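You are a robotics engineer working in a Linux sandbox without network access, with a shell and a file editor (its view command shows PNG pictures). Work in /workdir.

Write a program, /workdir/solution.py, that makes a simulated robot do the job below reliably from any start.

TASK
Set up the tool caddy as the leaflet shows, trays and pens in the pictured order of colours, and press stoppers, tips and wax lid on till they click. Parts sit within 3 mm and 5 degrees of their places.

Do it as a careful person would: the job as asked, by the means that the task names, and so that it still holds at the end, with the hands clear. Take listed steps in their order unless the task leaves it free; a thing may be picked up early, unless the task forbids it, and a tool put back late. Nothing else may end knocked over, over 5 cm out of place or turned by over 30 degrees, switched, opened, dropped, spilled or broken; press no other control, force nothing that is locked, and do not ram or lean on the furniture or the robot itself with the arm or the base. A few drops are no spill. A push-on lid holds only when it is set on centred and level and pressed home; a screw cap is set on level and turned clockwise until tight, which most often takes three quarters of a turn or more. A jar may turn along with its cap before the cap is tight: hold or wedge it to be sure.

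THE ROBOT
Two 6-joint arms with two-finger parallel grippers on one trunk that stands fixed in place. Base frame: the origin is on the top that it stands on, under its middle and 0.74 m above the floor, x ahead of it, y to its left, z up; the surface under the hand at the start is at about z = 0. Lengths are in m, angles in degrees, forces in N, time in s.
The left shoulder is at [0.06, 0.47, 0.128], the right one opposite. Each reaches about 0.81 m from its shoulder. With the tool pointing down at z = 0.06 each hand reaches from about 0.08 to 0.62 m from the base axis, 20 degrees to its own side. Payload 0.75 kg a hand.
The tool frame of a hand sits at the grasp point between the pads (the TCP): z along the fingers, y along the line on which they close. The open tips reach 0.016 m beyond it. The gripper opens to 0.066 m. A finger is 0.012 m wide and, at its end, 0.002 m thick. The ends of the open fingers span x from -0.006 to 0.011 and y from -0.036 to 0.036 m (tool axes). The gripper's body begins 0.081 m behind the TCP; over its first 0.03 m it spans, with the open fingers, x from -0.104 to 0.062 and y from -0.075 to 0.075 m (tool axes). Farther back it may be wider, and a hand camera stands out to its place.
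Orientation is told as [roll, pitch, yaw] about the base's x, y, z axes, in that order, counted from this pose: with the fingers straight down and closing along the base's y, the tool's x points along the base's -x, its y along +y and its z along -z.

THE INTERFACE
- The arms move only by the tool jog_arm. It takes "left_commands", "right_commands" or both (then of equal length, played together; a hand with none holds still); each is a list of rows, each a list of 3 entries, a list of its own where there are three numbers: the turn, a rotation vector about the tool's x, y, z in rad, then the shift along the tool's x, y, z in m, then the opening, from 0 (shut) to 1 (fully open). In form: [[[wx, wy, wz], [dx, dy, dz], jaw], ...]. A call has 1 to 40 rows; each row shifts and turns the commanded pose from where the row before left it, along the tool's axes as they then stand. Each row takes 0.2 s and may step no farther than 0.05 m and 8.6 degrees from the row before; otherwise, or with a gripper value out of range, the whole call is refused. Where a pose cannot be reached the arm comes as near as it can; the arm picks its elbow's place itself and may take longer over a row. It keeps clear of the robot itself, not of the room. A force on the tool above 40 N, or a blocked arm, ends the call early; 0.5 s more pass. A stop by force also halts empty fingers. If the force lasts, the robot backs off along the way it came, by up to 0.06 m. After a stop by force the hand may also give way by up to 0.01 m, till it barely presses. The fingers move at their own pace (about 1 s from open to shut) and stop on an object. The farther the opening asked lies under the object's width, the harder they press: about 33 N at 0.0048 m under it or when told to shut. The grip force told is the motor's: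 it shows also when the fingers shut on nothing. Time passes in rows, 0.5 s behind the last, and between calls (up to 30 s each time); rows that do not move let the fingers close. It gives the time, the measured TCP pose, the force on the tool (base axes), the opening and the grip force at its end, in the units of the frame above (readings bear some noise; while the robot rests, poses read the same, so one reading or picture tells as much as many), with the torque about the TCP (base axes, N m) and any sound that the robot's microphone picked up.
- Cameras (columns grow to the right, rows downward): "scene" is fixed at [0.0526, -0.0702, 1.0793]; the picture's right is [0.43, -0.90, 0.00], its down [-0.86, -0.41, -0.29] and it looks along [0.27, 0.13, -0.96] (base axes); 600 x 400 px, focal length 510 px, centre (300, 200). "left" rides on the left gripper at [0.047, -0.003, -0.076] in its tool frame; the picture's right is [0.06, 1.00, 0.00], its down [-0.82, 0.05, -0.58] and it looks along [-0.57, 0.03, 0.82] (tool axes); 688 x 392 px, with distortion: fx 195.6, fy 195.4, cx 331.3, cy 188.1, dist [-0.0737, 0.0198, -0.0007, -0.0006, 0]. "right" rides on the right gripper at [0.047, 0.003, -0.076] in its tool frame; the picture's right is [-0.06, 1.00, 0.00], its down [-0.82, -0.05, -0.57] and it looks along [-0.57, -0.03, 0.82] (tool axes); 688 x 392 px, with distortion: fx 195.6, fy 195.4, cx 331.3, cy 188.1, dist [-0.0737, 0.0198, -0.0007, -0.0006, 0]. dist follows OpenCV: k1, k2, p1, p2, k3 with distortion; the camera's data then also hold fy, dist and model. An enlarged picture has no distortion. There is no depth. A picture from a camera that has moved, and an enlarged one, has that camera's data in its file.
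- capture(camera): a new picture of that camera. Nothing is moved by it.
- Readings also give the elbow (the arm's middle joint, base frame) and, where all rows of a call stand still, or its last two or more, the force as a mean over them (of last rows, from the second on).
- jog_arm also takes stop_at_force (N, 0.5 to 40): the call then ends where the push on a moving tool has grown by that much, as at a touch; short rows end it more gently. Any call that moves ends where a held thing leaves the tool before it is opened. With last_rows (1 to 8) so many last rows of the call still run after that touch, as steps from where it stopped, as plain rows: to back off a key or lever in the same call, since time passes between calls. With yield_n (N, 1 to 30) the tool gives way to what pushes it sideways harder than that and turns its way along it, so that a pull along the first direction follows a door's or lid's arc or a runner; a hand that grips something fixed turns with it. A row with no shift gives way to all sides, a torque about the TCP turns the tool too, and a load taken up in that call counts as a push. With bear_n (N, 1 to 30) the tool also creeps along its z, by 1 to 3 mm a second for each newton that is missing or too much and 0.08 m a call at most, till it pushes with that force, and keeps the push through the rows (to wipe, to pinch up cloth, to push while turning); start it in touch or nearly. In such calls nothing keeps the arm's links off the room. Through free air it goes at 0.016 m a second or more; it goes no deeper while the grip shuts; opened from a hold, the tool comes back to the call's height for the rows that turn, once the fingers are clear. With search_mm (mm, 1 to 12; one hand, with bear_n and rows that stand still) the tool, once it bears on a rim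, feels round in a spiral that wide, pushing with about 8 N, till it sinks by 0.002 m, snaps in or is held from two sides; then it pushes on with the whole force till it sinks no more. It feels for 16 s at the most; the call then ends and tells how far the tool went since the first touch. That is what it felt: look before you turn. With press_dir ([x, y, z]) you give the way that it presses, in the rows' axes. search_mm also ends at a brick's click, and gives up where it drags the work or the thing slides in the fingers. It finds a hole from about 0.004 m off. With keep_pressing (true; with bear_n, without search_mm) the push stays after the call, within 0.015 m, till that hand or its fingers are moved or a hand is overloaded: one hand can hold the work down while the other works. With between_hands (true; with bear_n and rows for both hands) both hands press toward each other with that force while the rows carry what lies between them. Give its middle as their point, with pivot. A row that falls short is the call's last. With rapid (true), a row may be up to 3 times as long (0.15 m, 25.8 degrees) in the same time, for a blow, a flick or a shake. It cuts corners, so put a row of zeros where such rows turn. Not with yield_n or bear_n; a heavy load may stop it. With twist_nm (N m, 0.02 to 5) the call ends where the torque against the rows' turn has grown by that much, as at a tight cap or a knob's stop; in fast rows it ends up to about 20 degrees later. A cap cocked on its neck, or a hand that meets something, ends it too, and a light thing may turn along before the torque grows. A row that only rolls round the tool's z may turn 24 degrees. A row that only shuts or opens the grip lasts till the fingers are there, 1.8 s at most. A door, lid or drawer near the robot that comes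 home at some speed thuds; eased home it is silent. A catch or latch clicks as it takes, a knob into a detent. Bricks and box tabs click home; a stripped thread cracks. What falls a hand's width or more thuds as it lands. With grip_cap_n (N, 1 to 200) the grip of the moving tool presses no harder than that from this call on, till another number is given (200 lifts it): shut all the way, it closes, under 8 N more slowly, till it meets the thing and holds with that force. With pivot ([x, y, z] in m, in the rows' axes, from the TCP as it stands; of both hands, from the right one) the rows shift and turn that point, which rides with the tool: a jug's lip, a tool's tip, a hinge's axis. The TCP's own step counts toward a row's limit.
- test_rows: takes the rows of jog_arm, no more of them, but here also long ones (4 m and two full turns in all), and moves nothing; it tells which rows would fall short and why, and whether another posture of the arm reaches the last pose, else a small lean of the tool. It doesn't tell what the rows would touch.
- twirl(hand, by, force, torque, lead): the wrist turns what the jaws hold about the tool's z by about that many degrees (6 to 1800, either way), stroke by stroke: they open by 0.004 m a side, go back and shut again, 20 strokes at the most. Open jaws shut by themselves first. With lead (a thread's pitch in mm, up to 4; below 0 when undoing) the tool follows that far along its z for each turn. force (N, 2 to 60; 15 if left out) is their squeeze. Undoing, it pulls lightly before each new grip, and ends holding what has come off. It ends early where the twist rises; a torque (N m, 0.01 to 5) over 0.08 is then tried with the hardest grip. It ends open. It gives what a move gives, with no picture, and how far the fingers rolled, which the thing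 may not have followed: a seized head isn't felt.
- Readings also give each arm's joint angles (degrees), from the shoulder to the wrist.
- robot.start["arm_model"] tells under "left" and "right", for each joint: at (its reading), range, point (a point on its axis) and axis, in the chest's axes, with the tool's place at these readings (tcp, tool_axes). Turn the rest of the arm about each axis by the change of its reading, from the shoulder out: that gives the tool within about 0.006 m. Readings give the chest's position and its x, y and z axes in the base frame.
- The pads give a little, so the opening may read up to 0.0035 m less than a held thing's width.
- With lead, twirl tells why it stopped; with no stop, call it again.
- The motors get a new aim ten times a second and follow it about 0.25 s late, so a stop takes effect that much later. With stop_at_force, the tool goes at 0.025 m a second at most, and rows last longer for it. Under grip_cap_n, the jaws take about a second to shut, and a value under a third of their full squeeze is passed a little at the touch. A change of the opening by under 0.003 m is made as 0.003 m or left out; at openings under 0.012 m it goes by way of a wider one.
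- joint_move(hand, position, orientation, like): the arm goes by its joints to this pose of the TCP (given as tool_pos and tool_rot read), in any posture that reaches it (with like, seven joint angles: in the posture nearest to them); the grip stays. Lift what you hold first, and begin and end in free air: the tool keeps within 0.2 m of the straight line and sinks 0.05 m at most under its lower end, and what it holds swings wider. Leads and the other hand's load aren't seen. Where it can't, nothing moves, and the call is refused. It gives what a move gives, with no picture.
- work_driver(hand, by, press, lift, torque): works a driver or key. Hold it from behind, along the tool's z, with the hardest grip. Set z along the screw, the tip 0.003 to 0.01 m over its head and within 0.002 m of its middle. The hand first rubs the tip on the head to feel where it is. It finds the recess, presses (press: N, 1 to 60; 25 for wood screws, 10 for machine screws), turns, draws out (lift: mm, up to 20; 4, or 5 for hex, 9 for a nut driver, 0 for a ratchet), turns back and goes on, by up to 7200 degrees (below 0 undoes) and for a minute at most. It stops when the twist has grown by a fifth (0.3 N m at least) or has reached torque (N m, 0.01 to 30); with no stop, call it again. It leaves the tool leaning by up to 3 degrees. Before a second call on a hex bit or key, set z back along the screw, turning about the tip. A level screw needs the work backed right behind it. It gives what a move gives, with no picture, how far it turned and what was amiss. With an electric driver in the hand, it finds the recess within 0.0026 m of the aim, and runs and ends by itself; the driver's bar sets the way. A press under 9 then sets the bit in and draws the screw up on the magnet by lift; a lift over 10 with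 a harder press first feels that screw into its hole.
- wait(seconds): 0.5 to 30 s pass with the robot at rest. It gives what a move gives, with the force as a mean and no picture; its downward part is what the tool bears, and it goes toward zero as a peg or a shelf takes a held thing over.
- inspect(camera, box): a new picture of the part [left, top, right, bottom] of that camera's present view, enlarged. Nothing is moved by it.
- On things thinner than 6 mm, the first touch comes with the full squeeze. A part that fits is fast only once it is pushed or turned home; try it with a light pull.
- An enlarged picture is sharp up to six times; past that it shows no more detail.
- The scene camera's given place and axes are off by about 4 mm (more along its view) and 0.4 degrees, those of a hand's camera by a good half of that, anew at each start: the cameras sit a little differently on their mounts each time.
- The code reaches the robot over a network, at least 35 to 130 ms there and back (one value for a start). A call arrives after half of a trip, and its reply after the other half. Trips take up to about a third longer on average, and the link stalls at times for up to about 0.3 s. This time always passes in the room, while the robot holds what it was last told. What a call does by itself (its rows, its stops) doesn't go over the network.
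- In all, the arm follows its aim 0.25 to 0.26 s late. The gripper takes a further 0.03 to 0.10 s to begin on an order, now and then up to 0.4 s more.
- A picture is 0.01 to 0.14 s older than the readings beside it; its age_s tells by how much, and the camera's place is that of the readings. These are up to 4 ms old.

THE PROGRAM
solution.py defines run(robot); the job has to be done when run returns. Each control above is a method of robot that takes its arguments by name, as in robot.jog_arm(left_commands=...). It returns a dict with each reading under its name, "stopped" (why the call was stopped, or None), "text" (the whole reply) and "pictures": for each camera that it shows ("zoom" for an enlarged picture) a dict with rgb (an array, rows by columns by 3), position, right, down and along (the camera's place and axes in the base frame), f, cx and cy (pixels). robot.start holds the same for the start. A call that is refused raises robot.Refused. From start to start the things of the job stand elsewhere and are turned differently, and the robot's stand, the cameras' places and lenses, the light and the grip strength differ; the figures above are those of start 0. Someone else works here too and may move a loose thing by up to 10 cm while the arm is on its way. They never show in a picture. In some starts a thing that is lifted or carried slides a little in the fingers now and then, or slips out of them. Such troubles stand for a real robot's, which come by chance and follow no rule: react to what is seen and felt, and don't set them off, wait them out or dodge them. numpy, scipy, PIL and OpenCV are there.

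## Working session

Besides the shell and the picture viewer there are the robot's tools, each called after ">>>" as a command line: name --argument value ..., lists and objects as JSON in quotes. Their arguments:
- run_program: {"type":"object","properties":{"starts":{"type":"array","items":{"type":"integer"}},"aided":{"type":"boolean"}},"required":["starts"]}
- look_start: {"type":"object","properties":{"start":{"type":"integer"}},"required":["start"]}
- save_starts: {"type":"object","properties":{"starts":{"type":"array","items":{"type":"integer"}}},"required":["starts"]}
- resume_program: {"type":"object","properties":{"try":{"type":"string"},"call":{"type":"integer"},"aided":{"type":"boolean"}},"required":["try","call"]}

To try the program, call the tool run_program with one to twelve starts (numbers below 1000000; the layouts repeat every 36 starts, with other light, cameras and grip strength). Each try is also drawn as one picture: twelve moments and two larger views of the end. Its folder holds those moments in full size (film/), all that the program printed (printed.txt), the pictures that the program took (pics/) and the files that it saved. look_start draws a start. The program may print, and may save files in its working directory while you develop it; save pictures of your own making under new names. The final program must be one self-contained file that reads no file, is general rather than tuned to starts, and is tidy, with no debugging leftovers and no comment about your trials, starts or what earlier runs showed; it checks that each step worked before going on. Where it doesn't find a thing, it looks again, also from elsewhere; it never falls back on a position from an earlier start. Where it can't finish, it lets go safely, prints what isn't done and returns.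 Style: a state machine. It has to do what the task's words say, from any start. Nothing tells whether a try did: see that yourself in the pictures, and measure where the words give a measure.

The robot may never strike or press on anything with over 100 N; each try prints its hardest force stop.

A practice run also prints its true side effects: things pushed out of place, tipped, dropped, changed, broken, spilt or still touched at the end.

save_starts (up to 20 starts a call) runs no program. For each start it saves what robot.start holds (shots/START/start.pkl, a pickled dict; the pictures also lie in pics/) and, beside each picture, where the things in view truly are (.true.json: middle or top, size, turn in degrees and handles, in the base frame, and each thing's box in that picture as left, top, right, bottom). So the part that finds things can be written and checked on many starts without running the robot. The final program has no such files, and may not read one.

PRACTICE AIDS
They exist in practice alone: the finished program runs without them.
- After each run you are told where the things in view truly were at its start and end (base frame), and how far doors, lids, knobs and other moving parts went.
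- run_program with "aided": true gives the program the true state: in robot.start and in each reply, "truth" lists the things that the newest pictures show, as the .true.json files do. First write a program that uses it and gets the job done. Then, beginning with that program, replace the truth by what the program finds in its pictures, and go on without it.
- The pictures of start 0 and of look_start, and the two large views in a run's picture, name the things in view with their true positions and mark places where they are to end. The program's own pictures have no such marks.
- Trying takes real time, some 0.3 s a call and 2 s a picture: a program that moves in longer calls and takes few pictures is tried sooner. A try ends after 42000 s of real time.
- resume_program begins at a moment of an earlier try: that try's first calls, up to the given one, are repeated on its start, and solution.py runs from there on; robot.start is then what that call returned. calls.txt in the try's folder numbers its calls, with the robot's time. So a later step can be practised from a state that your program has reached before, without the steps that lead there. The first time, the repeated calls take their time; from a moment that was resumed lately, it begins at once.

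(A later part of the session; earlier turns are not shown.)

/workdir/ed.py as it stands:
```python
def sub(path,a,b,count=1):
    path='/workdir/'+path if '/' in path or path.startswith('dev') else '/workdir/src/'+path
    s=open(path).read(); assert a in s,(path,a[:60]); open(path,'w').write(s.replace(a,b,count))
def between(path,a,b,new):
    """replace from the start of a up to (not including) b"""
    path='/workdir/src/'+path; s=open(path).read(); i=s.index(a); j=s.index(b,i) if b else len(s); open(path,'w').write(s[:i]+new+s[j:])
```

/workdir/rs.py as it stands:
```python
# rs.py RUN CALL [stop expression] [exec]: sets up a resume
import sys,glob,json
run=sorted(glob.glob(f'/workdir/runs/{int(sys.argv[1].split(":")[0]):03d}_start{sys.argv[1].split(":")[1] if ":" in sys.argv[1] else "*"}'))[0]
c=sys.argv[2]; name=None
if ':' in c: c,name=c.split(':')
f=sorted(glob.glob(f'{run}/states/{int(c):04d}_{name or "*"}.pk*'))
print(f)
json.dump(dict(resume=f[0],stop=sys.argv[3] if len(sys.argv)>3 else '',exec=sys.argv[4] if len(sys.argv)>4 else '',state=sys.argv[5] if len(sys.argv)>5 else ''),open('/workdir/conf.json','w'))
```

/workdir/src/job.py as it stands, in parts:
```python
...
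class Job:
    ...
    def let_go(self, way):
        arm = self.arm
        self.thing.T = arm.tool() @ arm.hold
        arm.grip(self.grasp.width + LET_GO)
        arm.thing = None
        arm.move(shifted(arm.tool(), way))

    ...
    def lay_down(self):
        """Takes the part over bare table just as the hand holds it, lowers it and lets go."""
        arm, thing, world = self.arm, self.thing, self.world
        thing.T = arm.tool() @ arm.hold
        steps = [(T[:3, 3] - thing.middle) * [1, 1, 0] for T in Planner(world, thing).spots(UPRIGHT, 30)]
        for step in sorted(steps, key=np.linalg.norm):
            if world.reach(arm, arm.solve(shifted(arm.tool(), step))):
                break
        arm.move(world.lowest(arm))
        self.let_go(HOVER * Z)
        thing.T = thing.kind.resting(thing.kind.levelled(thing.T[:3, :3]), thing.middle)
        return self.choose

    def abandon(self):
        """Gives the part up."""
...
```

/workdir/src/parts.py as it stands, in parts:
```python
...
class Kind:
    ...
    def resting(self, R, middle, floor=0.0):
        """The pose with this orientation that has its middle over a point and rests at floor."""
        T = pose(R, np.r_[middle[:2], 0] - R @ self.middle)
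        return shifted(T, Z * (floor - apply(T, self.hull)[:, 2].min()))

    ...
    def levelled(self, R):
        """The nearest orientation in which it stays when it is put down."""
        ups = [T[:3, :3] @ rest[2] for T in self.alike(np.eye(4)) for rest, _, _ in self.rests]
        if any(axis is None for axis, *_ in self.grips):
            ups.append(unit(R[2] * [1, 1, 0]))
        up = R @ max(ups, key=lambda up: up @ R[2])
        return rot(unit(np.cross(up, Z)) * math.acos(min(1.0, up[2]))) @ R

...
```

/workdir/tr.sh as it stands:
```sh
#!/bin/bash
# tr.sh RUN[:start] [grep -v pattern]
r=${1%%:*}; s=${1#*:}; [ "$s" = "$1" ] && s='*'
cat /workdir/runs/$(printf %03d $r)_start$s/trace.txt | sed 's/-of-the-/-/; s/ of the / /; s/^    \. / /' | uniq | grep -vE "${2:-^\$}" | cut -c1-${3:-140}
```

```bash
cd /workdir && cat src/plan.py && cat src/arm.py
```

```text
from world import *

# -------------------------------------------------------- choosing a grasp

HOVER = 0.035
SPARES = (0.016, 0.009)
LET_GO = 0.007
MEASURED_GAIN = 0.0017
LEAST_DOWN = -0.45


class Grasp:
    """An arm's hold on a part: the tool's pose in the part's frame, and how the open hand comes to it."""

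    def __init__(self, arm, G, width, cost=0.0, measured=False):
        self.arm, self.G, self.width, self.cost, self.measured = arm, G, width, cost, measured
        self.spare = self.way = None


def grasps(kind, T, arms):
    """The ways to take hold of a part that rests at T, closing on a level line."""
    R, foot = T[:3, :3], apply(T, kind.hull)[:, 2].min()
    upright = abs(R[2, 2]) > 0.7
    for axis, point, width, cost in kind.grips:
        if axis is not None:
            lines = [R @ axis, -R @ axis]
        elif upright:
            lines = [R @ rz(a * RAD) @ X for a in range(0, 360, 20)]
        else:
            lines = [unit(np.cross(R[:, 2], Z)), unit(np.cross(Z, R[:, 2]))]
        for y in (y for y in lines if abs(y[2]) < 0.4):
            for tilt in np.arange(-45, 46, 15) if len(lines) > 2 else np.arange(-60, 61, 7.5):
                z = rot(y * tilt * RAD) @ unit(y * y[2] - Z)
                x = np.cross(y, z)
                end = apply(T, point) + 0.0015 * z
                end += Z * max(0, foot + kind.lowest - end[2] + 0.005 * abs(x[2]))
                G = inv(T) @ pose(np.c_[x, y, z], end) @ pose(None, -FINGER_END)
                yield from (Grasp(arm, G, width, cost) for arm in arms)


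def entry(kind, seat, G):
    """The poses by which a part that is held at G goes into its seat.

    What has no chamfer dips in with one edge first, slides up to the pocket's wall and is then levelled.
    """
    if kind not in (TRAY, POT):
        return [shifted(seat, h * seat[:3, 2]) for h in (kind.sink + 0.002, kind.sink - 0.002, 0.003)]
    ahead = Y if kind is TRAY else unit(np.cross(G[:3, 1], Z))
    ahead = -ahead if kind is POT and ahead @ G[:3, 2] < 0 else ahead
    edge, axis = ahead * kind.half[1], np.cross(Z, ahead)
    steps = ([(8, -4, 8.5), (8, -4, 2.5), (7, 0, 1.5), (3.5, 0.6, 0.5), (0, 0.3, 0)] if kind is TRAY else
             [(15, -4, 8.5), (15, -4, 3.5), (13, -0.3, 2.5), (0, 0, 0.5)])
    return [seat @ pose(rot(axis * tilt * RAD), edge + (on * ahead + up * Z) * MM) @ pose(None, -edge)
            for tilt, on, up in steps]


def strain(arm, tool):
    """The cost of working at a tool pose; infinite out of reach."""
    q = arm.solve(tool) if tool[2, 2] < LEAST_DOWN else None
    if q is None:
        return math.inf
    near_limit = np.array([55 * RAD - q[2], 30 * RAD - q[4], 15 * RAD - arm.chain.margin(q), abs(q[3]) - 100 * RAD])
    return math.acos(min(1, -tool[2, 2])) ** 2 + 5 * (np.maximum(near_limit, 0) ** 2).sum()


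def cheapest(options, count=None):
    """The options (cost first) that are possible at all, cheapest first."""
    return sorted((o for o in options if o[0] < math.inf), key=lambda o: o[0])[:count]


class Planner:
    """Picks the arm, the grasp and where the part goes next: its seat, or a better spot on the table."""

    NOTHING = (math.inf, None, None)

    def __init__(self, world, thing):
        self.world, self.thing, self.kind = world, thing, thing.kind
        self.seat = world.place_of(thing)
        self.before = [t for t in world.things[:world.things.index(thing)] if t.open]
        self.now = {arm: world.obstacles(arm, [thing]) for arm in world.arms}
        placed = [t.block(world.place_of(t)) for t in self.before]
        self.later = {arm: world.obstacles(arm, [thing] + self.before) + placed for arm in world.arms}

    def clear(self, grasp, poses, spare, boxes, least=0.0, care=1.0):
        """Whether the hand can go through the poses of the part with its fingers that much apart.

        A measured hold needs no allowance for how the grasp may turn out.
        """
        arm = grasp.arm
        reserve, least = (RESERVE / 4, least - MEASURED_GAIN) if grasp.measured else (RESERVE, least)
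        path = [arm.solve(T @ grasp.G, reserve) for T in poses]
        return (all(q is not None for q in path) and np.abs(np.diff(path, axis=0)).max() < 0.5
                and all(self.world.room(arm, q, boxes[arm], grasp.width + spare, care=care) >= least for q in path))

    def approach(self, grasp, T, spare, boxes, care=1.0):
        """The step from the part at T to where the hand sets out for it: upward, else along the fingers."""
        for way in (HOVER * Z, -HOVER * (T @ grasp.G)[:3, 2], HOVER / 2 * Z):
            if self.clear(grasp, [shifted(T, way * s) for s in (0, 0.5, 1)], spare, boxes, care=care):
                return way
        return None

    def enters(self, grasp, T):
        """Whether the hand can take the part into its seat at T, let go and leave."""
        poses, rise = entry(self.kind, T, grasp.G), self.kind.sink + 0.03
        return (self.clear(grasp, [shifted(T, Z * h) for h in (0, rise / 2, rise)], LET_GO, self.later)
                and self.clear(grasp, [shifted(poses[0], 0.01 * Z)] + poses, 0.0, self.later, -0.001))

    def reachable(self):
        T = self.thing.T
        like = lambda g, arm, R: g.arm is arm and np.trace(R.T @ (T @ g.G)[:3, :3]) > 1 + 2 * math.cos(20 * RAD)
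        return cheapest((g.cost + strain(g.arm, T @ g.G) + 0.6 * sum(like(g, *f) for f in self.thing.tried), g)
                        for g in grasps(self.kind, T, self.world.arms))

    def walled_in(self):
        """Whether the parts that go on the caddy before this one will leave hardly any room to take it."""
        roomy = (g for _, g in self.reachable()
                 if self.approach(g, self.thing.T, SPARES[0] + 0.006, self.later, care=1.7) is not None)
        return len(list(itertools.islice(roomy, 3))) < 3

    def picks(self):
        """The grasps that work on the part where it lies, cheapest first; tight ones only if there are no others."""
        found = []
        for care in (1.0, 0.6, 0.3):
            for cost, grasp in () if found else self.reachable():
                for k, grasp.spare in enumerate(SPARES):
                    grasp.way = self.approach(grasp, self.thing.T, grasp.spare, self.now, care)
                    if grasp.way is not None:
                        found.append((cost + 0.3 * k + 0.2 * (grasp.way[2] < HOVER), grasp))
                        break
        return cheapest(found)

    def seatings(self, grasp):
        """The part's poses in its seat that this grasp can reach, cheapest first, each with its cost."""
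        if abs(grasp.G[2, 1]) > 0.5:
            return []
        return cheapest((strain(grasp.arm, T @ grasp.G) + 0.4 * max(0, -(T @ grasp.G)[2, 0]), T)
                        for T in self.kind.alike(self.seat))

    def seating(self, grasp):
        return next((o for o in self.seatings(grasp) if self.enters(grasp, o[1])), None)

    def direct(self, picks):
        """The cheapest grasp that takes the part to its seat: cost, grasp and the part's pose there."""
        best = self.NOTHING
        for cost, grasp in picks:
            if cost > best[0]:
                break
            options = self.seatings(grasp)
            found = options and cost + options[0][0] < best[0] and self.seating(grasp)
            if found and cost + found[0] < best[0]:
                best = cost + found[0], grasp, found[1]
        return best

    def spots(self, R, count):
        """Poses on free parts of the table, turned at random about the upright."""
        world = self.world
        places = level(world.random.uniform([0.12, -0.4], [0.52, 0.45], (8 * count, 2)), 0) + world.middle * Y
        boxes = sum(self.now.values(), [])
        room = np.minimum(distances(places, boxes), sample(world.clutter, (places[:, :2] - MAP_LOW) / MAP_CELL))
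        places = places[room > np.linalg.norm(self.kind.half) + 0.025][:count]
        return [self.kind.resting(rz(world.random.uniform(0, 2 * math.pi)) @ R, p) for p in places]

    def ways_up(self, picks):
        """The orientations in which the part can be put down: as it is, or tipped about a closing line."""
        R = self.kind.levelled(self.thing.T[:3, :3])
        found = [R]
        for turned in (R @ rot(g.G[:3, 1] * a * RAD) for _, g in picks for a in (-90, 90)):
            if len(found) < 5 and all(turned[2] @ other[2] < 0.7 for other in found) and self.kind.stands(turned):
                found.append(self.kind.levelled(turned))
        return found

    def over_table(self, picks, R):
        """Those of the picks with which the hand stays over the table when the part rests in orientation R."""
        T = self.kind.resting(R, np.zeros(2))

        def room(grasp):
            P, need = hand_points(grasp.width + LET_GO)
            return (apply(T @ grasp.G, P)[:, 2] - need).min() + MEASURED_GAIN * grasp.measured

        return [(cost, g) for cost, g in picks if (T @ g.G)[2, 2] < LEAST_DOWN and room(g) >= 0]

    def by_table(self, picks, R):
        """The cheapest move to a spot where the part rests in orientation R and from which it can go to its seat."""
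        picks = self.over_table(picks, R)
        finals = [(self.seating(g), g) for g in grasps(self.kind, pose(R), self.world.arms)]
        finals = cheapest(((found[0] + g.cost, g) for found, g in finals if found), 40)
        options = []
        for T in self.spots(R, 300) if picks and finals else ():
            firsts, seconds = (cheapest(((cost + strain(g.arm, T @ g.G), g) for cost, g in leg), 3)
                               for leg in (picks[:40], finals))
            far = np.linalg.norm(T[:3, 3] - self.thing.T[:3, 3]) + np.linalg.norm(T[:3, 3] - self.seat[:3, 3])
            options += [(a + b + 0.5 * far + 0.7, first, second, T) for a, first in firsts for b, second in seconds]
        for cost, first, second, T in cheapest(options, 600):
            if (self.approach(first, T, LET_GO, self.now) is not None
                    and self.approach(second, T, SPARES[0] + 0.014, self.later) is not None):
                return cost, first, T
        return self.NOTHING

    def nearer(self, picks, ways_up):
        """A move to an easy spot before the arm that leaves the part no less upright."""
        options = []
        for R in ways_up:
            for T, (cost, grasp) in itertools.product(self.spots(R, 60), self.over_table(picks, R)[:30]):
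                easy = grasp.arm.chain.shoulder * [0, 0.5, 0] + [0.27, 0, 0]
                cost += strain(grasp.arm, T @ grasp.G) + 3 * np.linalg.norm(T[:3, 3] - easy) + 3 * max(0, -R[2, 2])
                options.append((cost, grasp, T))
        return next((o for o in cheapest(options, 300) if self.approach(o[1], o[2], LET_GO, self.now) is not None),
                    self.NOTHING)

    def choose(self, picks, may_seat=True):
        """The grasp, the part's next pose, and whether that is its seat."""
        best = direct = self.direct(picks) if may_seat and not self.before else self.NOTHING
        ways_up = self.ways_up(picks)
        for R in ways_up:
            if best[0] > (2.2 if R is ways_up[0] else 10):
                best = min(best, self.by_table(picks, R), key=lambda o: o[0])
        if best[1] is None:
            best = self.nearer(picks, ways_up)
        if best[1] is None:
            raise Setback("no grasp takes it to its place")
        return best[1], best[2], best is direct
from parts import *

# ---------------------------------------------------------------- the arms

FULL_OPENING = 0.066
RESERVE = 4 * RAD


class Setback(Exception):
    """A step did not work; the job looks again and goes on from there."""


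class Arm:
    """One arm with its hand camera: calibrated kinematics and moves that allow for friction."""

    # Prior spreads: the stand's shift and turn, the joints' zeros, the camera's shift and turn.
    SPREAD = np.r_[0.006, 0.006, 0.002, np.array([0.3, 0.3, 0.3, 1.5, 0.4, 0.5, 2.5, 2.5, 2.5]) * RAD,
                   [0.003] * 3, [0.25 * RAD] * 3]
    STIFFNESS = np.array([200.0, 280.0, 330.0, 70.0, 95.0, 30.0])

    def __init__(self, robot, name):
        start = robot.start
        self.robot, self.name = robot, name
        self.chain = Chain(start["arm_model"][name], start["chest position"])
        self.note(start)
        self.aim, self.bias, self.jaw = self.q.copy(), np.zeros(6), 1.0
        self.optics = {k: v for k, v in start["pictures"][name].items() if k != "rgb"}
        self.size = np.array(start["pictures"][name]["rgb"].shape[1::-1])
        self.drawn_mount = inv(self.chain.forward(self.q)) @ camera_of(self.optics)
        self.calibrate(np.zeros(len(self.SPREAD)))
        self.grey = self.thing = self.hold = self.goal = None
        self.clicks, self.push, self.astray = 0, 0.0, False
        self.parking = self.solve(pose(TOOL_DOWN, [0.3, self.chain.shoulder[1], 0.3]))

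    # Kinematics

    def calibrate(self, errors):
        self.errors = errors
        shoulder = pose(None, self.chain.shoulder)
        self.stand = nudged(shoulder, errors[:6]) @ inv(shoulder)
        self.zeros = errors[6:12]
        self.mount = nudged(self.drawn_mount, errors[12:])

    def tool(self, q=None):
        """The true pose of the tool at these joint readings."""
        return self.stand @ self.chain.forward((self.q if q is None else q) + self.zeros)

    def camera(self, q=None):
        return self.tool(q) @ self.mount

    def solve(self, T, reserve=RESERVE):
        """Joint readings for a true tool pose; None within reserve of a joint's end or of a singular posture."""
        q = self.chain.solve(inv(self.stand) @ T)
        if q is None:
            return None
        q = q - self.zeros
        left = min(self.chain.margin(q) - 2 * RAD, q[2] - 24 * RAD, q[4] - 8 * RAD, 146 * RAD - abs(q[3]))
        return q if left > reserve else None

    def line(self, start, goal, step=0.01, rows=1):
        """Joint readings along a straight move of the tool; None if it leaves the reach."""
        distance, angle = gap(start, goal)
        count = max(rows, math.ceil(distance / step), math.ceil(angle / (3 * RAD)))
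        path = [self.solve(blend(start, goal, (k + 1) / count), 0) for k in range(count)]
        if any(q is None for q in path) or np.abs(np.diff(path, axis=0)).max(initial=0) > 0.6:
            return None
        return path

    # Friction

    def play(self, q):
        """Where each joint rests against its aim under gravity, and half its dead band."""
        axes, points, T = self.chain.frames(q)
        torque = np.zeros(6)
        for weight, at, last in ((7.8, 0.3 * points[1] + 0.7 * points[2], 2),
                                 (7.4, (points[2] + points[3]) / 2, 3),
                                 (8.3, apply(T, [-0.018, 0, -0.115]), 6)):
            torque[:last] -= weight * np.cross(axes, at - points)[:last, 2]
        sag = np.array([0, 0.22, 0.4, -0.05, -0.04, 0]) + np.array([0, 0.153, 0, 0.6, 0.6, 0.5]) * torque
        band = np.array([0.13, 0.5 + 0.08 * abs(torque[1]), 0.42, 0.15, 0.22, 0.14])
        return sag * RAD, band * RAD

    def lead(self):
        """How far each aim lies ahead of its joint."""
        return self.aim - self.q + self.play(self.q)[0] - self.bias

    # Commands

    def fuse(self, reading):
        """The joint angles that agree best with their own readings and with a reading of the tool."""
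        T = self.chain.forward(self.joints)
        miss = np.r_[reading[:3, 3] - T[:3, 3], rotvec(reading[:3, :3] @ T[:3, :3].T)]
        J = self.chain.jacobian(self.joints)
        noise = spread(0.00012, 0.12)
        return self.joints + np.linalg.solve(J.T @ noise @ J + np.eye(6) / (0.04 * RAD) ** 2, J.T @ noise @ miss)

    def note(self, reply):
        self.joints = np.array(reply[self.name + "_joint angles"])[Chain.USED] * RAD
        self.q = self.fuse(pose(from_rpy(reply[self.name + "_tool_rot"]), reply[self.name + "_tool_pos"]))
        self.width = reply[self.name + "_grip_width"]
        self.force = np.array(reply.get(self.name + "_mean force") or reply[self.name + "_wrist_force"])
        self.reply = reply

    def reset(self, q):
        """Goes to q by the joints, after which the arm's aim is known again."""
        T = self.chain.forward(q)
        self.note(self.robot.joint_move(hand=self.name, position=T[:3, 3].tolist(), orientation=to_rpy(T),
                                        like=np.insert(q / RAD, 2, 0.0).tolist()))
        self.aim, self.bias, self.push, self.astray = q.copy(), np.zeros(6), 0.0, False
        self.goal = self.tool(q)

    def regain(self):
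        """After a call that was cut short: lifts the tool clear and makes the arm's aim known again."""
        self.aim, self.push, self.astray = self.q.copy(), 0.0, False
        tool = self.tool()
        for way in (Z, -tool[:3, 2]):
            path = self.line(tool, shifted(tool, 0.03 * way))
            if path:
                self.follow(path, free=False)
                break
        self.reset(self.q)

    def send(self, aims, opening=None):
        """Plays joint aims as rows."""
        self.jaw = self.jaw if opening is None else float(np.clip(opening / FULL_OPENING, 0, 1))
        rows, at, before = [], self.chain.forward(self.aim), self.aim
        for aim in aims:
            count = int(np.abs(aim - before).max() / (10 * RAD))
            while True:
                count += 1
                marks = [self.chain.forward(before + (aim - before) * k / count) for k in range(count + 1)]
                if (np.max([gap(a, b) for a, b in zip(marks, marks[1:])], 0) < (0.045, 8 * RAD)).all():
                    break
            for mark in marks[1:]:
                step = offset_of(at, mark).round(4)
                rows.append([step[3:].tolist(), step[:3].tolist(), self.jaw])
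                at = nudged(at, step)
            before = aim
        self.astray = True
        for first in range(0, len(rows), 40):
            self.note(self.robot.jog_arm(**{self.name + "_commands": rows[first:first + 40]}))
            self.clicks += any(line.startswith("heard") and ("click" in line or "snap" in line)
                               for line in self.reply["text"].splitlines())
            trace_sound(self.reply)
            if self.reply["stopped"] or "out of reach" in self.reply["text"]:
                raise Setback(self.reply["stopped"] or "the arm fell short")
        self.aim, self.astray = before, False

    def follow(self, path, opening=None, free=True, push=0.0):
        """Takes the joints along a path, each led through its dead band first; push is added to their aims."""
        lead, start = self.lead() - self.push, self.q
        aims, before, run = [], start, np.zeros(6)
        for q in path:
            move = q - before
            sag, band = self.play(q)
            way = np.sign(move)
            least = band * np.where(np.abs(run + move) > 1.0 * RAD, 1.0, 0.9)
            wanted = np.where(np.abs(move) > 0.015 * RAD, way * np.clip(way * lead, least, band + 0.3 * RAD),
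                              np.clip(lead, -0.8 * band, 0.8 * band))
            if not aims and np.abs(wanted - lead).max() > 0.2 * RAD:
                aims.append(start - self.play(start)[0] + self.bias + lead + 0.8 * (wanted - lead) + self.push)
            aims.append(q - sag + self.bias + wanted + push)
            run = np.where(run * move >= 0, run + move, move)
            lead, before = wanted, q
        self.push, self.goal = push, self.tool(path[-1])
        self.send(aims, opening)
        trace_move(self, start, path[-1], free)
        if free:
            slid = np.abs(run) - np.sign(run) * (before - self.q) > 1.0 * RAD
            self.bias += 0.25 * np.where(slid, self.lead() - np.sign(run) * self.play(self.q)[1], 0)

    def move(self, *poses, step=0.01, rows=3, opening=None, free=True):
        """Takes the tool along straight lines through these poses; in touch (not free), from where it was last sent."""
        path, at = [], self.tool() if free else self.goal
        for T in poses:
            piece = self.line(at, T, step, rows)
            if piece is None:
                raise Setback("a straight move is out of reach")
            path, at = path + piece, T
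        self.follow(path, opening, free)

    def settle(self, T, point, tolerance):
        """Moves until a point of the tool is where pose T has it, within tolerance (twice that in height)."""
        for tries in range(12):
            self.move(T)
            miss = apply(self.tool(), point) - apply(T, point)
            trace("settle", miss * 1000)
            if np.linalg.norm(miss * [1, 1, 0.5]) < tolerance + 0.00007 * tries:
                break

    def grip(self, opening):
        self.send([self.aim], opening)

    def bear(self, T, point, force):
        """Heads for a pose, pushing with a force (base axes) at a point of the tool."""
        q = self.solve(T, 0)
        if q is None:
            raise Setback("a push is out of reach")
        axes, points, tool = self.chain.frames(self.q + self.zeros)
        self.follow([q] * 4, free=False, push=np.cross(axes, apply(tool, point) - points) @ force / self.STIFFNESS)

    def ease(self):
        """Takes all push off the tool, where it stands."""
        self.push, self.goal = 0.0, self.tool()
        self.send([self.q - self.play(self.q)[0] + self.bias] * 2)

    # Pictures

    def aimed(self, eye, target, up):
        """The tool pose that puts the camera at eye, with the target in the part of its view above the fingers."""
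        along = unit(np.subtract(target, eye))
        right = unit(np.cross(along, up))
        return pose(np.c_[right, np.cross(along, right), along] @ rx(-27 * RAD), eye) @ inv(self.mount)

    def look(self, points=None, most=6.0):
        """An enlarged picture that holds these points (base frame), or the whole view."""
        low, high = np.zeros(2), self.size.astype(float)
        if points is not None:
            C = apply(inv(self.camera()), points)
            xy = np.clip(C[:, :2] / np.maximum(C[:, 2:], 0.01), -2, 2)
            square = np.minimum((xy ** 2).sum(1, keepdims=True), 4)
            k1, k2 = self.optics["dist"][:2]
            uv = xy * (1 + k1 * square + k2 * square ** 2) * self.optics["f"] + [self.optics["cx"], self.optics["cy"]]
            uv = np.clip(uv, 0, self.size)
            half = self.size * max(0.5 / most, (np.ptp(uv, axis=0) / self.size).max() / 2)
            middle = np.clip((uv.min(0) + uv.max(0)) / 2, half, self.size - half)
            low, high = middle - half, middle + half
        return self.zoom(np.r_[low, high])

    def zoom(self, box):
        picture = self.robot.inspect(camera=self.name, box=[int(round(b)) for b in box])["pictures"]["zoom"]
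        q = self.fuse(camera_of(picture) @ inv(self.drawn_mount))
        view = View(picture, self.camera(q))
        view.arm, view.q, view.opening = self, q, self.width
        view.held = [(self.thing.kind.shape, self.tool(q) @ self.hold)] if self.thing else []
        trace_view(view)
        return view
```

```bash
cd /workdir && grep -n "twins" src/*.py | head; python rs.py 40:1415 431:plan "state.__name__=='locate' and job.thing.kind is TIP" "job.thing.T=job.thing.T@PEN.twins[1]"; cat conf.json
```

```text
src/look.py:228:                best = best_fit(tries + [fit_from(0, 0.004, 6, 0.006, twin) for twin in kind.twins if kind is PEN])
src/parts.py:77:    twins: poses that look much like its own; face: the points whose outline has its colour.
src/parts.py:81:                 grips=(), rests=(), twins=(), face=None):
src/parts.py:84:        self.grips, self.rests, self.twins = grips, rests, twins
src/parts.py:133:               twins=[pose(ry(math.pi), [0, 0, 0.028])])
src/parts.py:144:           twins=[pose(ry(math.pi), [0, 0, z]) for z in (0.104, 0.112)],
src/parts.py:149:           twins=[pose(rz(a * RAD)) for a in range(30, 180, 30)])
src/sight.py:381:    """The best of a fit and its twins, with a merit of up to 2.3 and its lead over the next best way to lie."""
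src/sight.py:382:    twins = [fit] + [fit_resting(view, kind, fit.T @ twin, 0.002, mask) for twin in kind.twins]
src/sight.py:383:    fit = best_fit(twins)
['/workdir/runs/040_start1415/states/0431_plan.pkl']
{"resume": "/workdir/runs/040_start1415/states/0431_plan.pkl", "stop": "state.__name__=='locate' and job.thing.kind is TIP", "exec": "job.thing.T=job.thing.T@PEN.twins[1]", "state": ""}
```

>>> resume_program --try "040_start1415" --call 431

```text
start 1415: the program ran to its end; ended at 822 s after 70 calls; force stops 0; side effects: none; picture: runs/042_start1415/film.png
truly, at the start (base frame, m): tool caddy middle [0.33, 0.08, 0.017], turned -90.0 degrees; spouted tray middle [0.068, 0.181, 0.009], turned 39.0 degrees; spouted tray middle [0.6, 0.4, 0.009], turned -61.0 degrees; spouted tray middle [0.221, 0.483, 0.009], turned 148.0 degrees; spouted tray middle [0.332, 0.321, 0.009], turned 148.0 degrees; resin pen middle [0.314, -0.307, 0.019], turned -85.0 degrees; resin pen middle [0.305, -0.21, 0.019], turned -85.0 degrees; resin pen middle [0.31, -0.259, 0.019], turned -85.0 degrees; wax pot middle [0.32, -0.105, 0.011], turned 160.0 degrees; spout stopper middle [0.506, 0.29, 0.005], turned -125.0 degrees; spout stopper middle [0.439, 0.436, 0.005], turned -149.0 degrees; spout stopper middle [0.464, 0.215, 0.005], turned 5.0 degrees; spout stopper middle [0.426, 0.341, 0.005], turned 17.0 degrees; placer tip middle [0.46, 0.08, 0.007], turned 58.0 degrees; placer tip middle [0.409, -0.22, 0.007], turned 143.0 degrees; placer tip middle [0.211, -0.198, 0.007], turned 101.0 degrees
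truly, at the end (base frame, m): tool caddy middle [0.33, 0.08, 0.017], turned -90.0 degrees; spouted tray middle [0.305, 0.176, 0.021], turned -90.0 degrees; spouted tray middle [0.305, 0.112, 0.021], turned -90.0 degrees; spouted tray middle [0.304, 0.048, 0.021], turned -90.0 degrees; spouted tray middle [0.303, -0.016, 0.021], turned -90.0 degrees; resin pen middle [0.388, 0.176, 0.068], turned 159.0 degrees; resin pen middle [0.388, 0.116, 0.068], turned 169.0 degrees; resin pen middle [0.388, 0.056, 0.068], turned 93.0 degrees; wax pot middle [0.388, -0.016, 0.023], turned -13.0 degrees; spout stopper middle [0.342, 0.112, 0.029], turned 90.0 degrees; spout stopper middle [0.342, 0.176, 0.029], turned 90.0 degrees; spout stopper middle [0.341, 0.048, 0.029], turned 89.0 degrees; spout stopper middle [0.34, -0.016, 0.029], turned 90.0 degrees; placer tip middle [0.291, 0.262, 0.007], turned 155.0 degrees; placer tip middle [0.409, -0.22, 0.007], turned 143.0 degrees; placer tip middle [0.211, -0.198, 0.007], turned 101.0 degrees
orange pen: there is no free way
Not done: tip of the purple pen, tip of the orange pen, tip of the teal pen
```

```bash
cd /workdir && ls runs | tail -3 && ./tr.sh 42 "settle" | head -90
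```

```text
041_start1082
041_start1341
042_start1415
[431 t=704 cpu=0] plan 
 plan right True 13.80 [-0.7 0.0 -0.7] [0.7 0.0 -0.7]
[431 t=704 cpu=1] pick 
 fit 135_lying-orange-pen 0.70 [1.0 0.7 0.2][0.0 -0.2 -0.1]
 width 12.60 32.90
 fit 136_held-orange-pen 0.60 [-0.2 0.7 -2.3][-0.4 -1.0 -0.2]
 fit 136_slid-orange-pen 0.92 [110.5 10.7 0.1][-0.6 -4.9 179.9]
[443 t=721 cpu=2] carry 
 no way right [33.2 33.4 83.5 22.5 104.9 -155.5] [390.4 103.1 105.9] False
    SETBACK orange pen there is no free way at travel:178 < carry:172 call 443
[443 t=721 cpu=2] recover 
[443 t=721 cpu=2] replan 
 fit 137_held-orange-pen 0.93 [-0.0 0.0 -0.0][-0.2 -0.0 -0.0]
[444 t=721 cpu=4] set_down 
 fit 138_held-orange-pen 0.89 [0.3 -0.2 0.2][0.2 0.0 -0.1]
[451 t=738 cpu=4] choose 
[451 t=738 cpu=4] locate orange pen
 examine orange pen 139 2.04/0.17 1.99/0.19
 fit 139_examine-orange-pen 0.92 [-0.0 0.7 -1.5][-0.6 -3.4 0.2]
[453 t=740 cpu=4] plan 
 plan right True 13.80 [-0.7 0.0 -0.7] [0.7 0.0 -0.7]
[453 t=740 cpu=5] pick 
 fit 140_lying-orange-pen 0.82 [-0.3 1.7 0.3][1.1 0.8 -0.2]
 width 12.60 33.00
 fit 141_held-orange-pen 0.71 [0.1 0.2 1.0][0.3 0.6 0.2]
[461 t=755 cpu=6] carry 
[462 t=763 cpu=6] align 
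 fit 142_held-orange-pen 0.74 [0.1 -0.2 0.8][-0.3 -0.1 -0.1]
 fit 143_caddy 0.91 [-0.1 -1.2 0.7][-0.2 0.3 0.3]
 fit 144_caddy 0.82 [-0.1 0.7 -1.0][0.4 -0.1 0.0]
[465 t=763 cpu=6] insert orange pen
 miss [0.6 -0.1 18.6] [-0.2 0.3 0.2] force [1.9 2.7 1.4]
 miss [0.6 0.0 0.8] [0.2 -0.2 -0.0] force [3.0 2.9 3.7]
[471 t=772 cpu=6] press 
 miss [0.6 0.0 0.8] [0.2 -0.2 -0.0] force [3.0 2.9 3.7]
 miss [0.3 -0.7 -0.3] [-0.3 -0.2 -0.1] force [3.5 4.5 8.2]
[475 t=778 cpu=7] check orange pen
 fit 145_caddy 0.88 [0.1 0.7 0.6][-0.5 0.3 -0.3]
 fit 145_seated-orange-pen 0.89 [-0.4 0.0 2.9][0.9 -0.1 -0.5]
[477 t=782 cpu=7] choose 
[477 t=782 cpu=7] locate teal pen
 examine teal pen 146 2.12/0.08 1.98/0.08
 fit 146_examine-teal-pen 0.98 [0.2 -2.3 -0.6][-0.1 0.9 -0.2]
[479 t=786 cpu=7] plan 
 plan right True 13.80 [-0.7 0.0 -0.7] [0.7 0.0 -0.7]
[479 t=786 cpu=8] pick 
 fit 147_lying-teal-pen 0.91 [-0.8 0.6 1.0][-0.1 0.0 0.1]
 width 12.60 32.40
 fit 148_held-teal-pen 0.73 [0.0 -0.1 0.0][-1.7 -0.5 0.1]
[486 t=797 cpu=9] carry 
[487 t=804 cpu=9] align 
 fit 149_held-teal-pen 0.60 [1.6 -0.5 0.2][-0.2 -1.1 0.0]
 fit 149_slid-teal-pen 0.79 [2.3 0.3 2.7][0.4 -2.0 0.1]
 fit 150_caddy 0.88 [0.0 -0.3 0.8][0.0 -0.1 -0.2]
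 fit 151_caddy 0.90 [0.1 0.2 -0.3][0.2 0.1 0.1]
[490 t=804 cpu=9] insert teal pen
 miss [-0.3 -0.0 18.8] [0.0 0.2 0.0] force [-1.9 -3.3 1.3]
 miss [0.6 -0.9 4.7] [-0.3 -0.3 0.1] force [-1.9 2.3 5.5]
[495 t=812 cpu=9] press 
 miss [0.6 -0.9 4.7] [-0.3 -0.3 0.1] force [-1.9 2.3 5.5]
 miss [0.6 -1.0 4.8] [-0.4 -0.1 0.3] force [-3.0 -5.2 4.6]
[499 t=817 cpu=9] check teal pen
 fit 152_caddy 0.89 [0.2 0.0 0.0][-0.1 -0.1 0.1]
 fit 152_seated-teal-pen 0.88 [-0.1 -0.0 3.9][-0.4 0.5 1.2]
[501 t=822 cpu=9] choose 
[501 t=822 cpu=9] locate tip purple pen
```

```bash
cd /workdir && python rs.py 40:1415 441:align "state.__name__=='locate' and job.thing.colour=='teal'" "" lay_down; cat conf.json
```

```text
['/workdir/runs/040_start1415/states/0441_align.pkl']
{"resume": "/workdir/runs/040_start1415/states/0441_align.pkl", "stop": "state.__name__=='locate' and job.thing.colour=='teal'", "exec": "", "state": "lay_down"}
```

>>> resume_program --try "040_start1415" --call 441

```text
start 1415: the program ran to its end; ended at 848 s after 99 calls; force stops 0; side effects: none; picture: runs/043_start1415/film.png
truly, at the start (base frame, m): tool caddy middle [0.33, 0.08, 0.017], turned -90.0 degrees; spouted tray middle [0.068, 0.181, 0.009], turned 39.0 degrees; spouted tray middle [0.6, 0.4, 0.009], turned -61.0 degrees; spouted tray middle [0.221, 0.483, 0.009], turned 148.0 degrees; spouted tray middle [0.332, 0.321, 0.009], turned 148.0 degrees; resin pen middle [0.314, -0.307, 0.019], turned -85.0 degrees; resin pen middle [0.305, -0.21, 0.019], turned -85.0 degrees; resin pen middle [0.31, -0.259, 0.019], turned -85.0 degrees; wax pot middle [0.32, -0.105, 0.011], turned 160.0 degrees; spout stopper middle [0.506, 0.29, 0.005], turned -125.0 degrees; spout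 stopper middle [0.439, 0.436, 0.005], turned -149.0 degrees; spout stopper middle [0.464, 0.215, 0.005], turned 5.0 degrees; spout stopper middle [0.426, 0.341, 0.005], turned 17.0 degrees; placer tip middle [0.46, 0.08, 0.007], turned 58.0 degrees; placer tip middle [0.409, -0.22, 0.007], turned 143.0 degrees; placer tip middle [0.211, -0.198, 0.007], turned 101.0 degrees
truly, at the end (base frame, m): tool caddy middle [0.33, 0.08, 0.017], turned -90.0 degrees; spouted tray middle [0.305, 0.176, 0.021], turned -90.0 degrees; spouted tray middle [0.305, 0.112, 0.021], turned -90.0 degrees; spouted tray middle [0.304, 0.048, 0.021], turned -90.0 degrees; spouted tray middle [0.303, -0.016, 0.021], turned -90.0 degrees; resin pen middle [0.388, 0.176, 0.068], turned 159.0 degrees; resin pen middle [0.162, 0.247, 0.056], turned 180.0 degrees; resin pen middle [0.31, -0.262, 0.019], turned -85.0 degrees; wax pot middle [0.388, -0.016, 0.023], turned -13.0 degrees; spout stopper middle [0.342, 0.112, 0.029], turned 90.0 degrees; spout stopper middle [0.342, 0.176, 0.029], turned 90.0 degrees; spout stopper middle [0.341, 0.048, 0.029], turned 89.0 degrees; spout stopper middle [0.34, -0.016, 0.029], turned 90.0 degrees; placer tip middle [0.291, 0.262, 0.007], turned 155.0 degrees; placer tip middle [0.409, -0.22, 0.007], turned 143.0 degrees; placer tip middle [0.211, -0.198, 0.007], turned 101.0 degrees
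orange pen: it was not where it was thought to be
orange pen: it was not where it was thought to be
orange pen: it was not where it was thought to be
Not done: teal pen, orange pen, tip of the purple pen, tip of the orange pen, tip of the teal pen
```

```bash
cd /workdir && ./tr.sh 43 "settle" | head -70
```

```text
[441 t=725 cpu=0] lay_down 
[445 t=733 cpu=0] choose 
[445 t=733 cpu=1] locate orange pen
 examine orange pen 137 1.05/0.02
 examine orange pen 138 1.69/0.01 1.24/0.04
 fit 138_examine-orange-pen 0.78 [36.1 30.4 -3.5][-70.0 -145.0 1.4]
 examine orange pen 139 1.22/0.01
 examine orange pen 140 1.26/0.00 1.30/0.05
 examine orange pen 141 1.14/0.02 1.24/0.05
[456 t=753 cpu=2] search 
 fit 142_find-caddy 0.93 [-0.1 0.4 0.6][-0.2 0.4 -0.0]
 found pen orange 1.85 [151.5 210.5 18.8]
    SETBACK orange pen it was not where it was thought to be at search:94 call 491
[491 t=784 cpu=4] recover 
[491 t=784 cpu=4] choose 
[491 t=784 cpu=4] locate orange pen
 examine orange pen 167 0.96/0.05
 examine orange pen 168 1.05/0.12
 examine orange pen 169 0.98/0.04
[498 t=802 cpu=4] search 
 fit 170_find-caddy 0.93 [0.4 -0.3 -0.2][0.2 -0.3 0.1]
    SETBACK orange pen it was not where it was thought to be at search:94 call 516
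[516 t=817 cpu=5] recover 
[516 t=817 cpu=5] choose 
[516 t=817 cpu=6] locate orange pen
[516 t=817 cpu=6] search 
 fit 183_find-caddy 0.92 [0.1 -0.3 -0.0][-0.1 0.2 -0.0]
 found pen orange 1.71 [147.5 208.9 18.9]
    SETBACK orange pen it was not where it was thought to be at search:94 call 540
[540 t=848 cpu=7] recover 
[540 t=848 cpu=7] choose 
[540 t=848 cpu=7] locate teal pen
```

```bash
cd /workdir && sed -n 60,205p src/parts.py && sed -n 300,408p src/sight.py
```

```text
    shape = Shape().turned(np.array([(5, 0), (6.9, 2), (6.9, 98), (5.7, 104)]) * MM, weights=[1, -1, -1, 1])
    nib = np.array([(2.85, 104), (2.85, 109.5), (2.2, 111.2), (1, 112)]) * MM
    return shape.turned(nib, weights=[0, -3, -3, -3], sides=3)


ROUND = 24
ANY_WAY = range(0, 360, 12)
UPRIGHT, UPSIDE_DOWN, ON_Y, ON_X = np.eye(3), rx(180 * RAD), rx(90 * RAD), ry(90 * RAD)


class Kind:
    """A sort of thing.

    turns: how many of its turns about z look alike; sink: how far it goes into its seat;
    slack: how far off it may be aimed; lowest: the least height of the fingers over its foot;
    grips: (closing axis, point, width, cost), where no axis means any across z;
    rests: (orientation, floor, headings to try), the usual one first;
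    twins: poses that look much like its own; face: the points whose outline has its colour.
    """

    def __init__(self, name, shape, colours, turns, sink=0.0, slack=0.001, lowest=0.002, clicks=False,
                 grips=(), rests=(), twins=(), face=None):
        self.name, self.shape, self.colours, self.turns = name, shape, colours, turns
        self.sink, self.slack, self.lowest, self.clicks = sink, slack, lowest, clicks
        self.grips, self.rests, self.twins = grips, rests, twins
        self.group = [(shape, np.eye(4))]
        low, high = shape.vertices.min(0), shape.vertices.max(0)
        self.middle, self.half = (low + high) / 2, (high - low) / 2
        self.corners, self.long = box_points(low, high, 1.0), self.half.max() > 0.03
        self.hull = np.unique(shape.vertices, axis=0)
        self.face = self.hull if face is None else face
        self.skin = np.vstack([self.hull[::1 + len(self.hull) // 60],
                               box_points(low * 0.7, high * [0.7, 0.7, 1], 0.012)])

    def resting(self, R, middle, floor=0.0):
        """The pose with this orientation that has its middle over a point and rests at floor."""
        T = pose(R, np.r_[middle[:2], 0] - R @ self.middle)
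        return shifted(T, Z * (floor - apply(T, self.hull)[:, 2].min()))

    def alike(self, T):
        """The poses that can't be told from T."""
        return [T @ pose(rz(2 * math.pi * k / self.turns)) for k in range(self.turns)]

    def nearest(self, T, other):
        return min(self.alike(T), key=lambda A: -np.trace(A[:3, :3].T @ other[:3, :3]))

    def levelled(self, R):
        """The nearest orientation in which it stays when it is put down."""
        ups = [T[:3, :3] @ rest[2] for T in self.alike(np.eye(4)) for rest, _, _ in self.rests]
        if any(axis is None for axis, *_ in self.grips):
            ups.append(unit(R[2] * [1, 1, 0]))
        up = R @ max(ups, key=lambda up: up @ R[2])
        return rot(unit(np.cross(up, Z)) * math.acos(min(1.0, up[2]))) @ R

    def stands(self, R):
        return self.levelled(R)[2] @ R[2] > 0.95


def box_points(low, high, spacing):
    """Points over the surface of a box, its corners included."""
    axes = [np.linspace(a, b, math.ceil((b - a) / spacing) + 1) for a, b in zip(low, high)]
    grid = np.stack(np.meshgrid(*axes), -1).reshape(-1, 3)
    return grid[(np.isclose(grid, low) | np.isclose(grid, high)).any(1)]


CADDY = Kind("caddy", caddy_shape(), ["wood"], 1)
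TRAY = Kind("tray", tray_shape(), ["green", "white", "pink", "blue"], 1, sink=0.006, lowest=0.0085,
            grips=[(X, (0, -0.012, 0.008), 0.0452, 0), (X, (0, 0.037, 0.008), 0.0211, 0.8),
                   (Y, (0, -0.0449, 0.008), 0.0022, 1.2)],
            rests=[(R, 0.0, ANY_WAY) for R in (UPRIGHT, UPSIDE_DOWN, ON_Y, ON_X, ON_X.T)])
STOPPER = Kind("stopper", stopper_shape(), ["yellow"] * 4, 2, sink=0.014, slack=0.0006, clicks=True,
               grips=[(X, (0, 0, 0.0225), 0.0162, 0), (Y, (0, 0, 0.0225), 0.01, 0.2), (Z, (0, 0, 0.014), 0.028, 0.4)],
               rests=[(R, 0.0, ANY_WAY) for R in (ON_Y, ON_X, UPRIGHT)] + [(UPSIDE_DOWN, 0.0, [])],
               twins=[pose(ry(math.pi), [0, 0, 0.028])])
POT = Kind("wax pot", pot_shape(), ["wax"], ROUND, sink=0.006, slack=0.0008, lowest=0.008,
           grips=[(None, (0, 0, 0.008), 0.034, 0)], face=level(circle(0.0129, count=16), 0.021),
           rests=[(UPRIGHT, 0.0, [0]), (UPSIDE_DOWN, 0.0, [0]), (ON_Y, 0.0, ANY_WAY)])
LID = Kind("lid", lid_shape(), ["red"], ROUND, sink=0.006, slack=0.0005, lowest=0.003, clicks=True,
           grips=[(None, (0, 0, 0.005), 0.035, 0)],
           rests=[(UPRIGHT, 0.0, [0]), (UPSIDE_DOWN, 0.0, [0]), (ON_Y, 0.0, ANY_WAY)])
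PEN = Kind("pen", pen_shape(), ["purple", "orange", "teal"], ROUND, sink=0.022,
           grips=[(None, (0, 0, z * MM), 0.0138, cost)
                  for z, cost in ((58, 0), (46, 0.2), (72, 0.3), (88, 2), (22, 2))],
           rests=[(ON_Y, floor, range(0, 360, 6)) for floor in (PEN_REST_FLOOR, 0.0)],
           twins=[pose(ry(math.pi), [0, 0, z]) for z in (0.104, 0.112)],
           face=np.vstack([level(circle(0.0069, count=12), z) for z in (0.001, 0.103)]))
TIP = Kind("tip", tip_shape(), ["white"] * 3, 2, sink=0.008, clicks=True,
           grips=[(None, (0, 0, 0.0075), 0.014, 0), (Z, (0, 0, 0.0129), 0.0258, 0.6)],
           rests=[(ON_X, 0.0, ANY_WAY), (UPRIGHT, 0.0, ANY_WAY)],
           twins=[pose(rz(a * RAD)) for a in range(30, 180, 30)])


class Thing:
    """One part: where it is (None if not known), and its seat on the caddy or on its host."""

    def __init__(self, kind, colour, seat, host=None):
        self.kind, self.colour, self.seat, self.host = kind, colour, seat, host
        self.T = None
        self.seated = self.clicked = self.given_up = False
        self.setbacks = self.moves = self.turns = 0
        self.askew, self.tried = 0.0, []

    @property
    def open(self):
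        """Whether it is still to be put in its place."""
        return not (self.seated or self.given_up)

    @property
    def name(self):
        if self.host:
            return f"{self.kind.name} of the {self.host.name}"
        return f"{self.colour} {self.kind.name}" if len(self.kind.colours) > 1 else self.kind.name

    @property
    def middle(self):
        return apply(self.T, self.kind.middle)

    def block(self, T):
        """The part at a pose as an obstacle: the pose of its box's middle and half its size."""
        return T @ pose(None, self.kind.middle), self.kind.half + 0.002 * (not self.seated)

    def corners(self, grow=0.0):
        return apply(self.T, self.kind.corners + grow * np.sign(self.kind.corners - self.kind.middle))


# ------------------------------------------------------------------ the hand

FINGER_END = np.array([0.0037, 0, 0.0153])
# Sections of a finger: z, the span in x, and its inner and outer face beyond the opening.
FINGER = np.array([(15.3, -1.3, 8.7, -0.2, 1.4), (-20, -14.3, 15.5, 3.4, 17.8),
                   (-45, -29, 29, 6, 28), (-80, -24, 24, 8, 28)]) * MM
HAND_BOXES = np.array([[(-25, -78, -104), (25, 78, -80)], [(25, -14, -104), (61, 14, -78)],
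                       [(-47, -35, -200), (27, 35, -104)], [(-106, -27, -148), (-47, 27, -106)]]) * MM


def finger_shapes(opening):
    """Both fingers as one shape."""
    shape = Shape()
    for side in (-1, 1):
        shape.loft(finger_corners(opening, side).reshape(4, -1, 3)[[0, 1, 3, 2]].transpose(1, 0, 2))
    return shape


def finger_corners(opening, side, heights=FINGER[:, 0]):
    x0, x1, inner, outer = (np.interp(-heights, -FINGER[:, 0], FINGER[:, k]) for k in range(1, 5))
    return np.vstack([np.c_[x, side * (opening / 2 + y), heights] for x in (x0, x1) for y in (inner, outer)])
        square = np.ones((int(0.004 * scale) | 1,) * 2, np.uint8)
        joined = cv2.morphologyEx((pixels & (mask == 0)).astype(np.uint8), cv2.MORPH_CLOSE, square)
        for contour in cv2.findContours(joined, cv2.RETR_EXTERNAL, cv2.CHAIN_APPROX_SIMPLE)[0]:
            hull = cv2.convexHull(contour)[:, 0]
            box = np.array([hull.min(0), hull.max(0)])
            size = view.pixels_per_m(view.on_level(box.mean(0), a / 2))
            if (0.2 * a * b < cv2.contourArea(hull) / size ** 2 < 2.5 * b * c and size > 500
                    and all(np.abs(box - other).max() > 0.1 * b * size for other in boxes)):
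                boxes.append(box)
                low, high = np.maximum(box[0] - int(0.6 * c * size), 0), box[1] + int(0.6 * c * size)
                free = mask[low[1]:high[1], low[0]:high[0]] == 0
                yield low, cv2.fillConvexPoly(np.zeros(free.shape, np.uint8), hull - low, 1) * free, free, box.mean(0)


def overlap(view, kind, T, low, patch, free):
    """Slides a part's outline over a patch: the share that they have in common, and the pose there."""
    corners = outline(view, kind, T)
    shrink = min(1.0, 40 / np.ptp(corners, axis=0).max())
    origin = corners.min(0) - 1 / shrink
    stencil = np.zeros(tuple((np.ptp(corners, axis=0) * shrink + 3).astype(int)[::-1]), np.uint8)
    cv2.fillConvexPoly(stencil, np.round((corners - origin) * shrink * 16).astype(np.int32), 1, shift=4)
    stencil = stencil.astype(np.float32)
    small = lambda a: cv2.resize(a.astype(np.float32), None, fx=shrink, fy=shrink, interpolation=cv2.INTER_AREA)
    patch, free = np.pad(small(patch), 22), np.pad(small(free), 22)
    common = cv2.matchTemplate(patch, stencil, cv2.TM_CCORR)
    shown = cv2.matchTemplate(free, stencil, cv2.TM_CCORR)
    share = common / (patch.sum() + 0.7 * shown + 0.3 * stencil.sum() - common)
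    _, best, _, place = cv2.minMaxLoc(share)
    middle = apply(T, kind.face.mean(0))
    moved = view.on_level(view.project(middle) + (np.array(place) - 22) / shrink + low - origin, middle[2])
    return best, shifted(T, moved - middle)


def fit_resting(view, kind, T, reach, mask, blockers=(), height=0.0004):
    """Fits a part that rests at about the height and tilt of T."""
    prior = freed(spread([0.01, 0.01, height], [0.5, 0.5, 15], pose(T[:3, :3].T, kind.middle)), 12 * (kind is TIP))
    fit = fit_pose([view], kind.group, T, prior, reach, blockers, [mask])
    if 0.55 < fit.score < 0.88:
        fit = best_fit([fit, fit_pose([view], kind.group, fit.T, prior, 0.001, blockers, [mask], 0.004)])
    return fit


def blade_turn(view, T):
    """How far the blade of an upright tip is turned from T: the direction in which its long edges are sharpest."""
    u, v = np.meshgrid(np.linspace(-4, 4, 33), np.linspace(-2.2, 2.2, 45))
    top, image = np.stack([u, v, np.full_like(u, 25.5)], -1) * MM, view.smooth(0.8)[..., 0]
    across = lambda turn: sample(image, view.project(apply(T @ pose(rz(turn)), top))).mean(1)
    return max(np.arange(-90, 90, 0.25) * RAD, key=lambda turn: (np.diff(across(turn)) ** 2).sum())


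def on_its_ground(view, kind, T):
    """How well what is seen round a part agrees with its height, from 0 to 1: bare table, or the pens' rest."""
    if kind is PEN:
        across = 0.012 * unit(np.cross(T[:3, 2], Z))
        beside = [apply(T, z * Z) + side * across for z in np.linspace(0.02, 0.085, 12) for side in (-1, 1)]
        wood = min(1.0, 2 * likeness(sample(balanced(view), view.project(beside)[None]), "wood").mean())
        return wood if T[2, 3] > PEN_REST_FLOOR else 1 - wood
    corners = cv2.convexHull(view.project(apply(T, kind.hull)).astype(np.float32))[:, 0]
    out = corners - corners.mean(0)
    ring = corners + out / np.linalg.norm(out, axis=1, keepdims=True) * 0.006 * view.pixels_per_m(T[:3, 3])
    return float((hsv(sample(balanced(view), ring[None]))[1] < 0.25).mean())


def outline_guesses(view, kind, rest, patch):
    """The poses in one way of resting whose outlines cover a patch best, each with the share covered."""
    (R, floor, headings), (*window, centre) = rest, patch
    middle = view.on_level(centre, apply(kind.resting(R, np.zeros(3), floor), kind.middle)[2])
    tries = [overlap(view, kind, kind.resting(rz(a * RAD) @ R, middle, floor), *window) for a in headings]
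    found = []
    for share, T in sorted(tries, key=lambda t: -t[0]):
        unlike = (gap(kind.nearest(T, other), other)[1] > 25 * RAD for _, other in found)
        if share > 0.45 and len(found) < 4 and all(unlike):
            about = pose(None, apply(T, kind.middle))
            for turn in (4, -4, 2, -2) if kind.long else ():
                turned = about @ pose(rz(turn * RAD)) @ inv(about) @ T
                share, T = max((share, T), overlap(view, kind, turned, *window), key=lambda t: t[0])
            found.append((share, T))
    return found


def judged(view, kind, fit, share, mask):
    """The best of a fit and its twins, with a merit of up to 2.3 and its lead over the next best way to lie."""
    twins = [fit] + [fit_resting(view, kind, fit.T @ twin, 0.002, mask) for twin in kind.twins]
    fit = best_fit(twins)
    others = [f.score for f in twins if gap(kind.nearest(f.T, fit.T), fit.T)[1] > 40 * RAD]
    fit.lead = fit.score - max(others, default=0)
    uv = view.project(apply(fit.T, kind.skin))
    too_hidden = (0.3 if kind.long else 0.8) - (view.inside(uv) & (sample(mask, uv) == 0)).mean()
    fit.merit = fit.score + share + 0.3 * on_its_ground(view, kind, fit.T) - max(0.0, too_hidden)
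    return fit


def sightings(view, kind, colour, mask, rests, near=None, within=0.13):
    """Fits of a part to the patches of its colour; the usual way of resting is favoured."""
    found = []
    for patch in patches(view, kind, colour, mask):
        if near is not None and np.linalg.norm((view.on_level(patch[-1], near[2]) - near)[:2]) > within:
            continue
        guesses = [(share, T, 0.1 * (rest is kind.rests[0]))
                   for rest in rests for share, T in outline_guesses(view, kind, rest, patch)]
        if kind is PEN:
            guesses = [(share, T, 0.1) for share, T, _ in guesses if on_its_ground(view, kind, T) > 0.4]
        most = max((share for share, _, _ in guesses), default=0)
        fits = [(fit_resting(view, kind, T, 0.003, mask), share, usual)
                for share, T, usual in guesses if share > most - 0.15 - usual]
        if fits:
            fit, share, usual = max(fits, key=lambda f: f[0].score + 0.5 * f[1] + f[2])
            found.append(judged(view, kind, fit, share + usual - 0.1, mask))
    return found
```

```bash
cd /workdir && cat > e1.py <<'EOF'
from ed import *
sub('job.py','''        self.let_go(HOVER * Z)
        thing.T = thing.kind.resting(thing.kind.levelled(thing.T[:3, :3]), thing.middle)
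        return self.choose
''','''        self.let_go(HOVER * Z)
        R = thing.T[:3, :3]
        thing.T = thing.kind.resting(R if R[2, 2] > 0.995 else thing.kind.levelled(R), thing.middle)
        return self.choose
''')
EOF
python e1.py; grep -n "def unit" -A3 src/geom.py
```

```text
15:def unit(v):
16-    v = np.asarray(v, float)
17-    return v / (np.linalg.norm(v) + 1e-12)
18-
```

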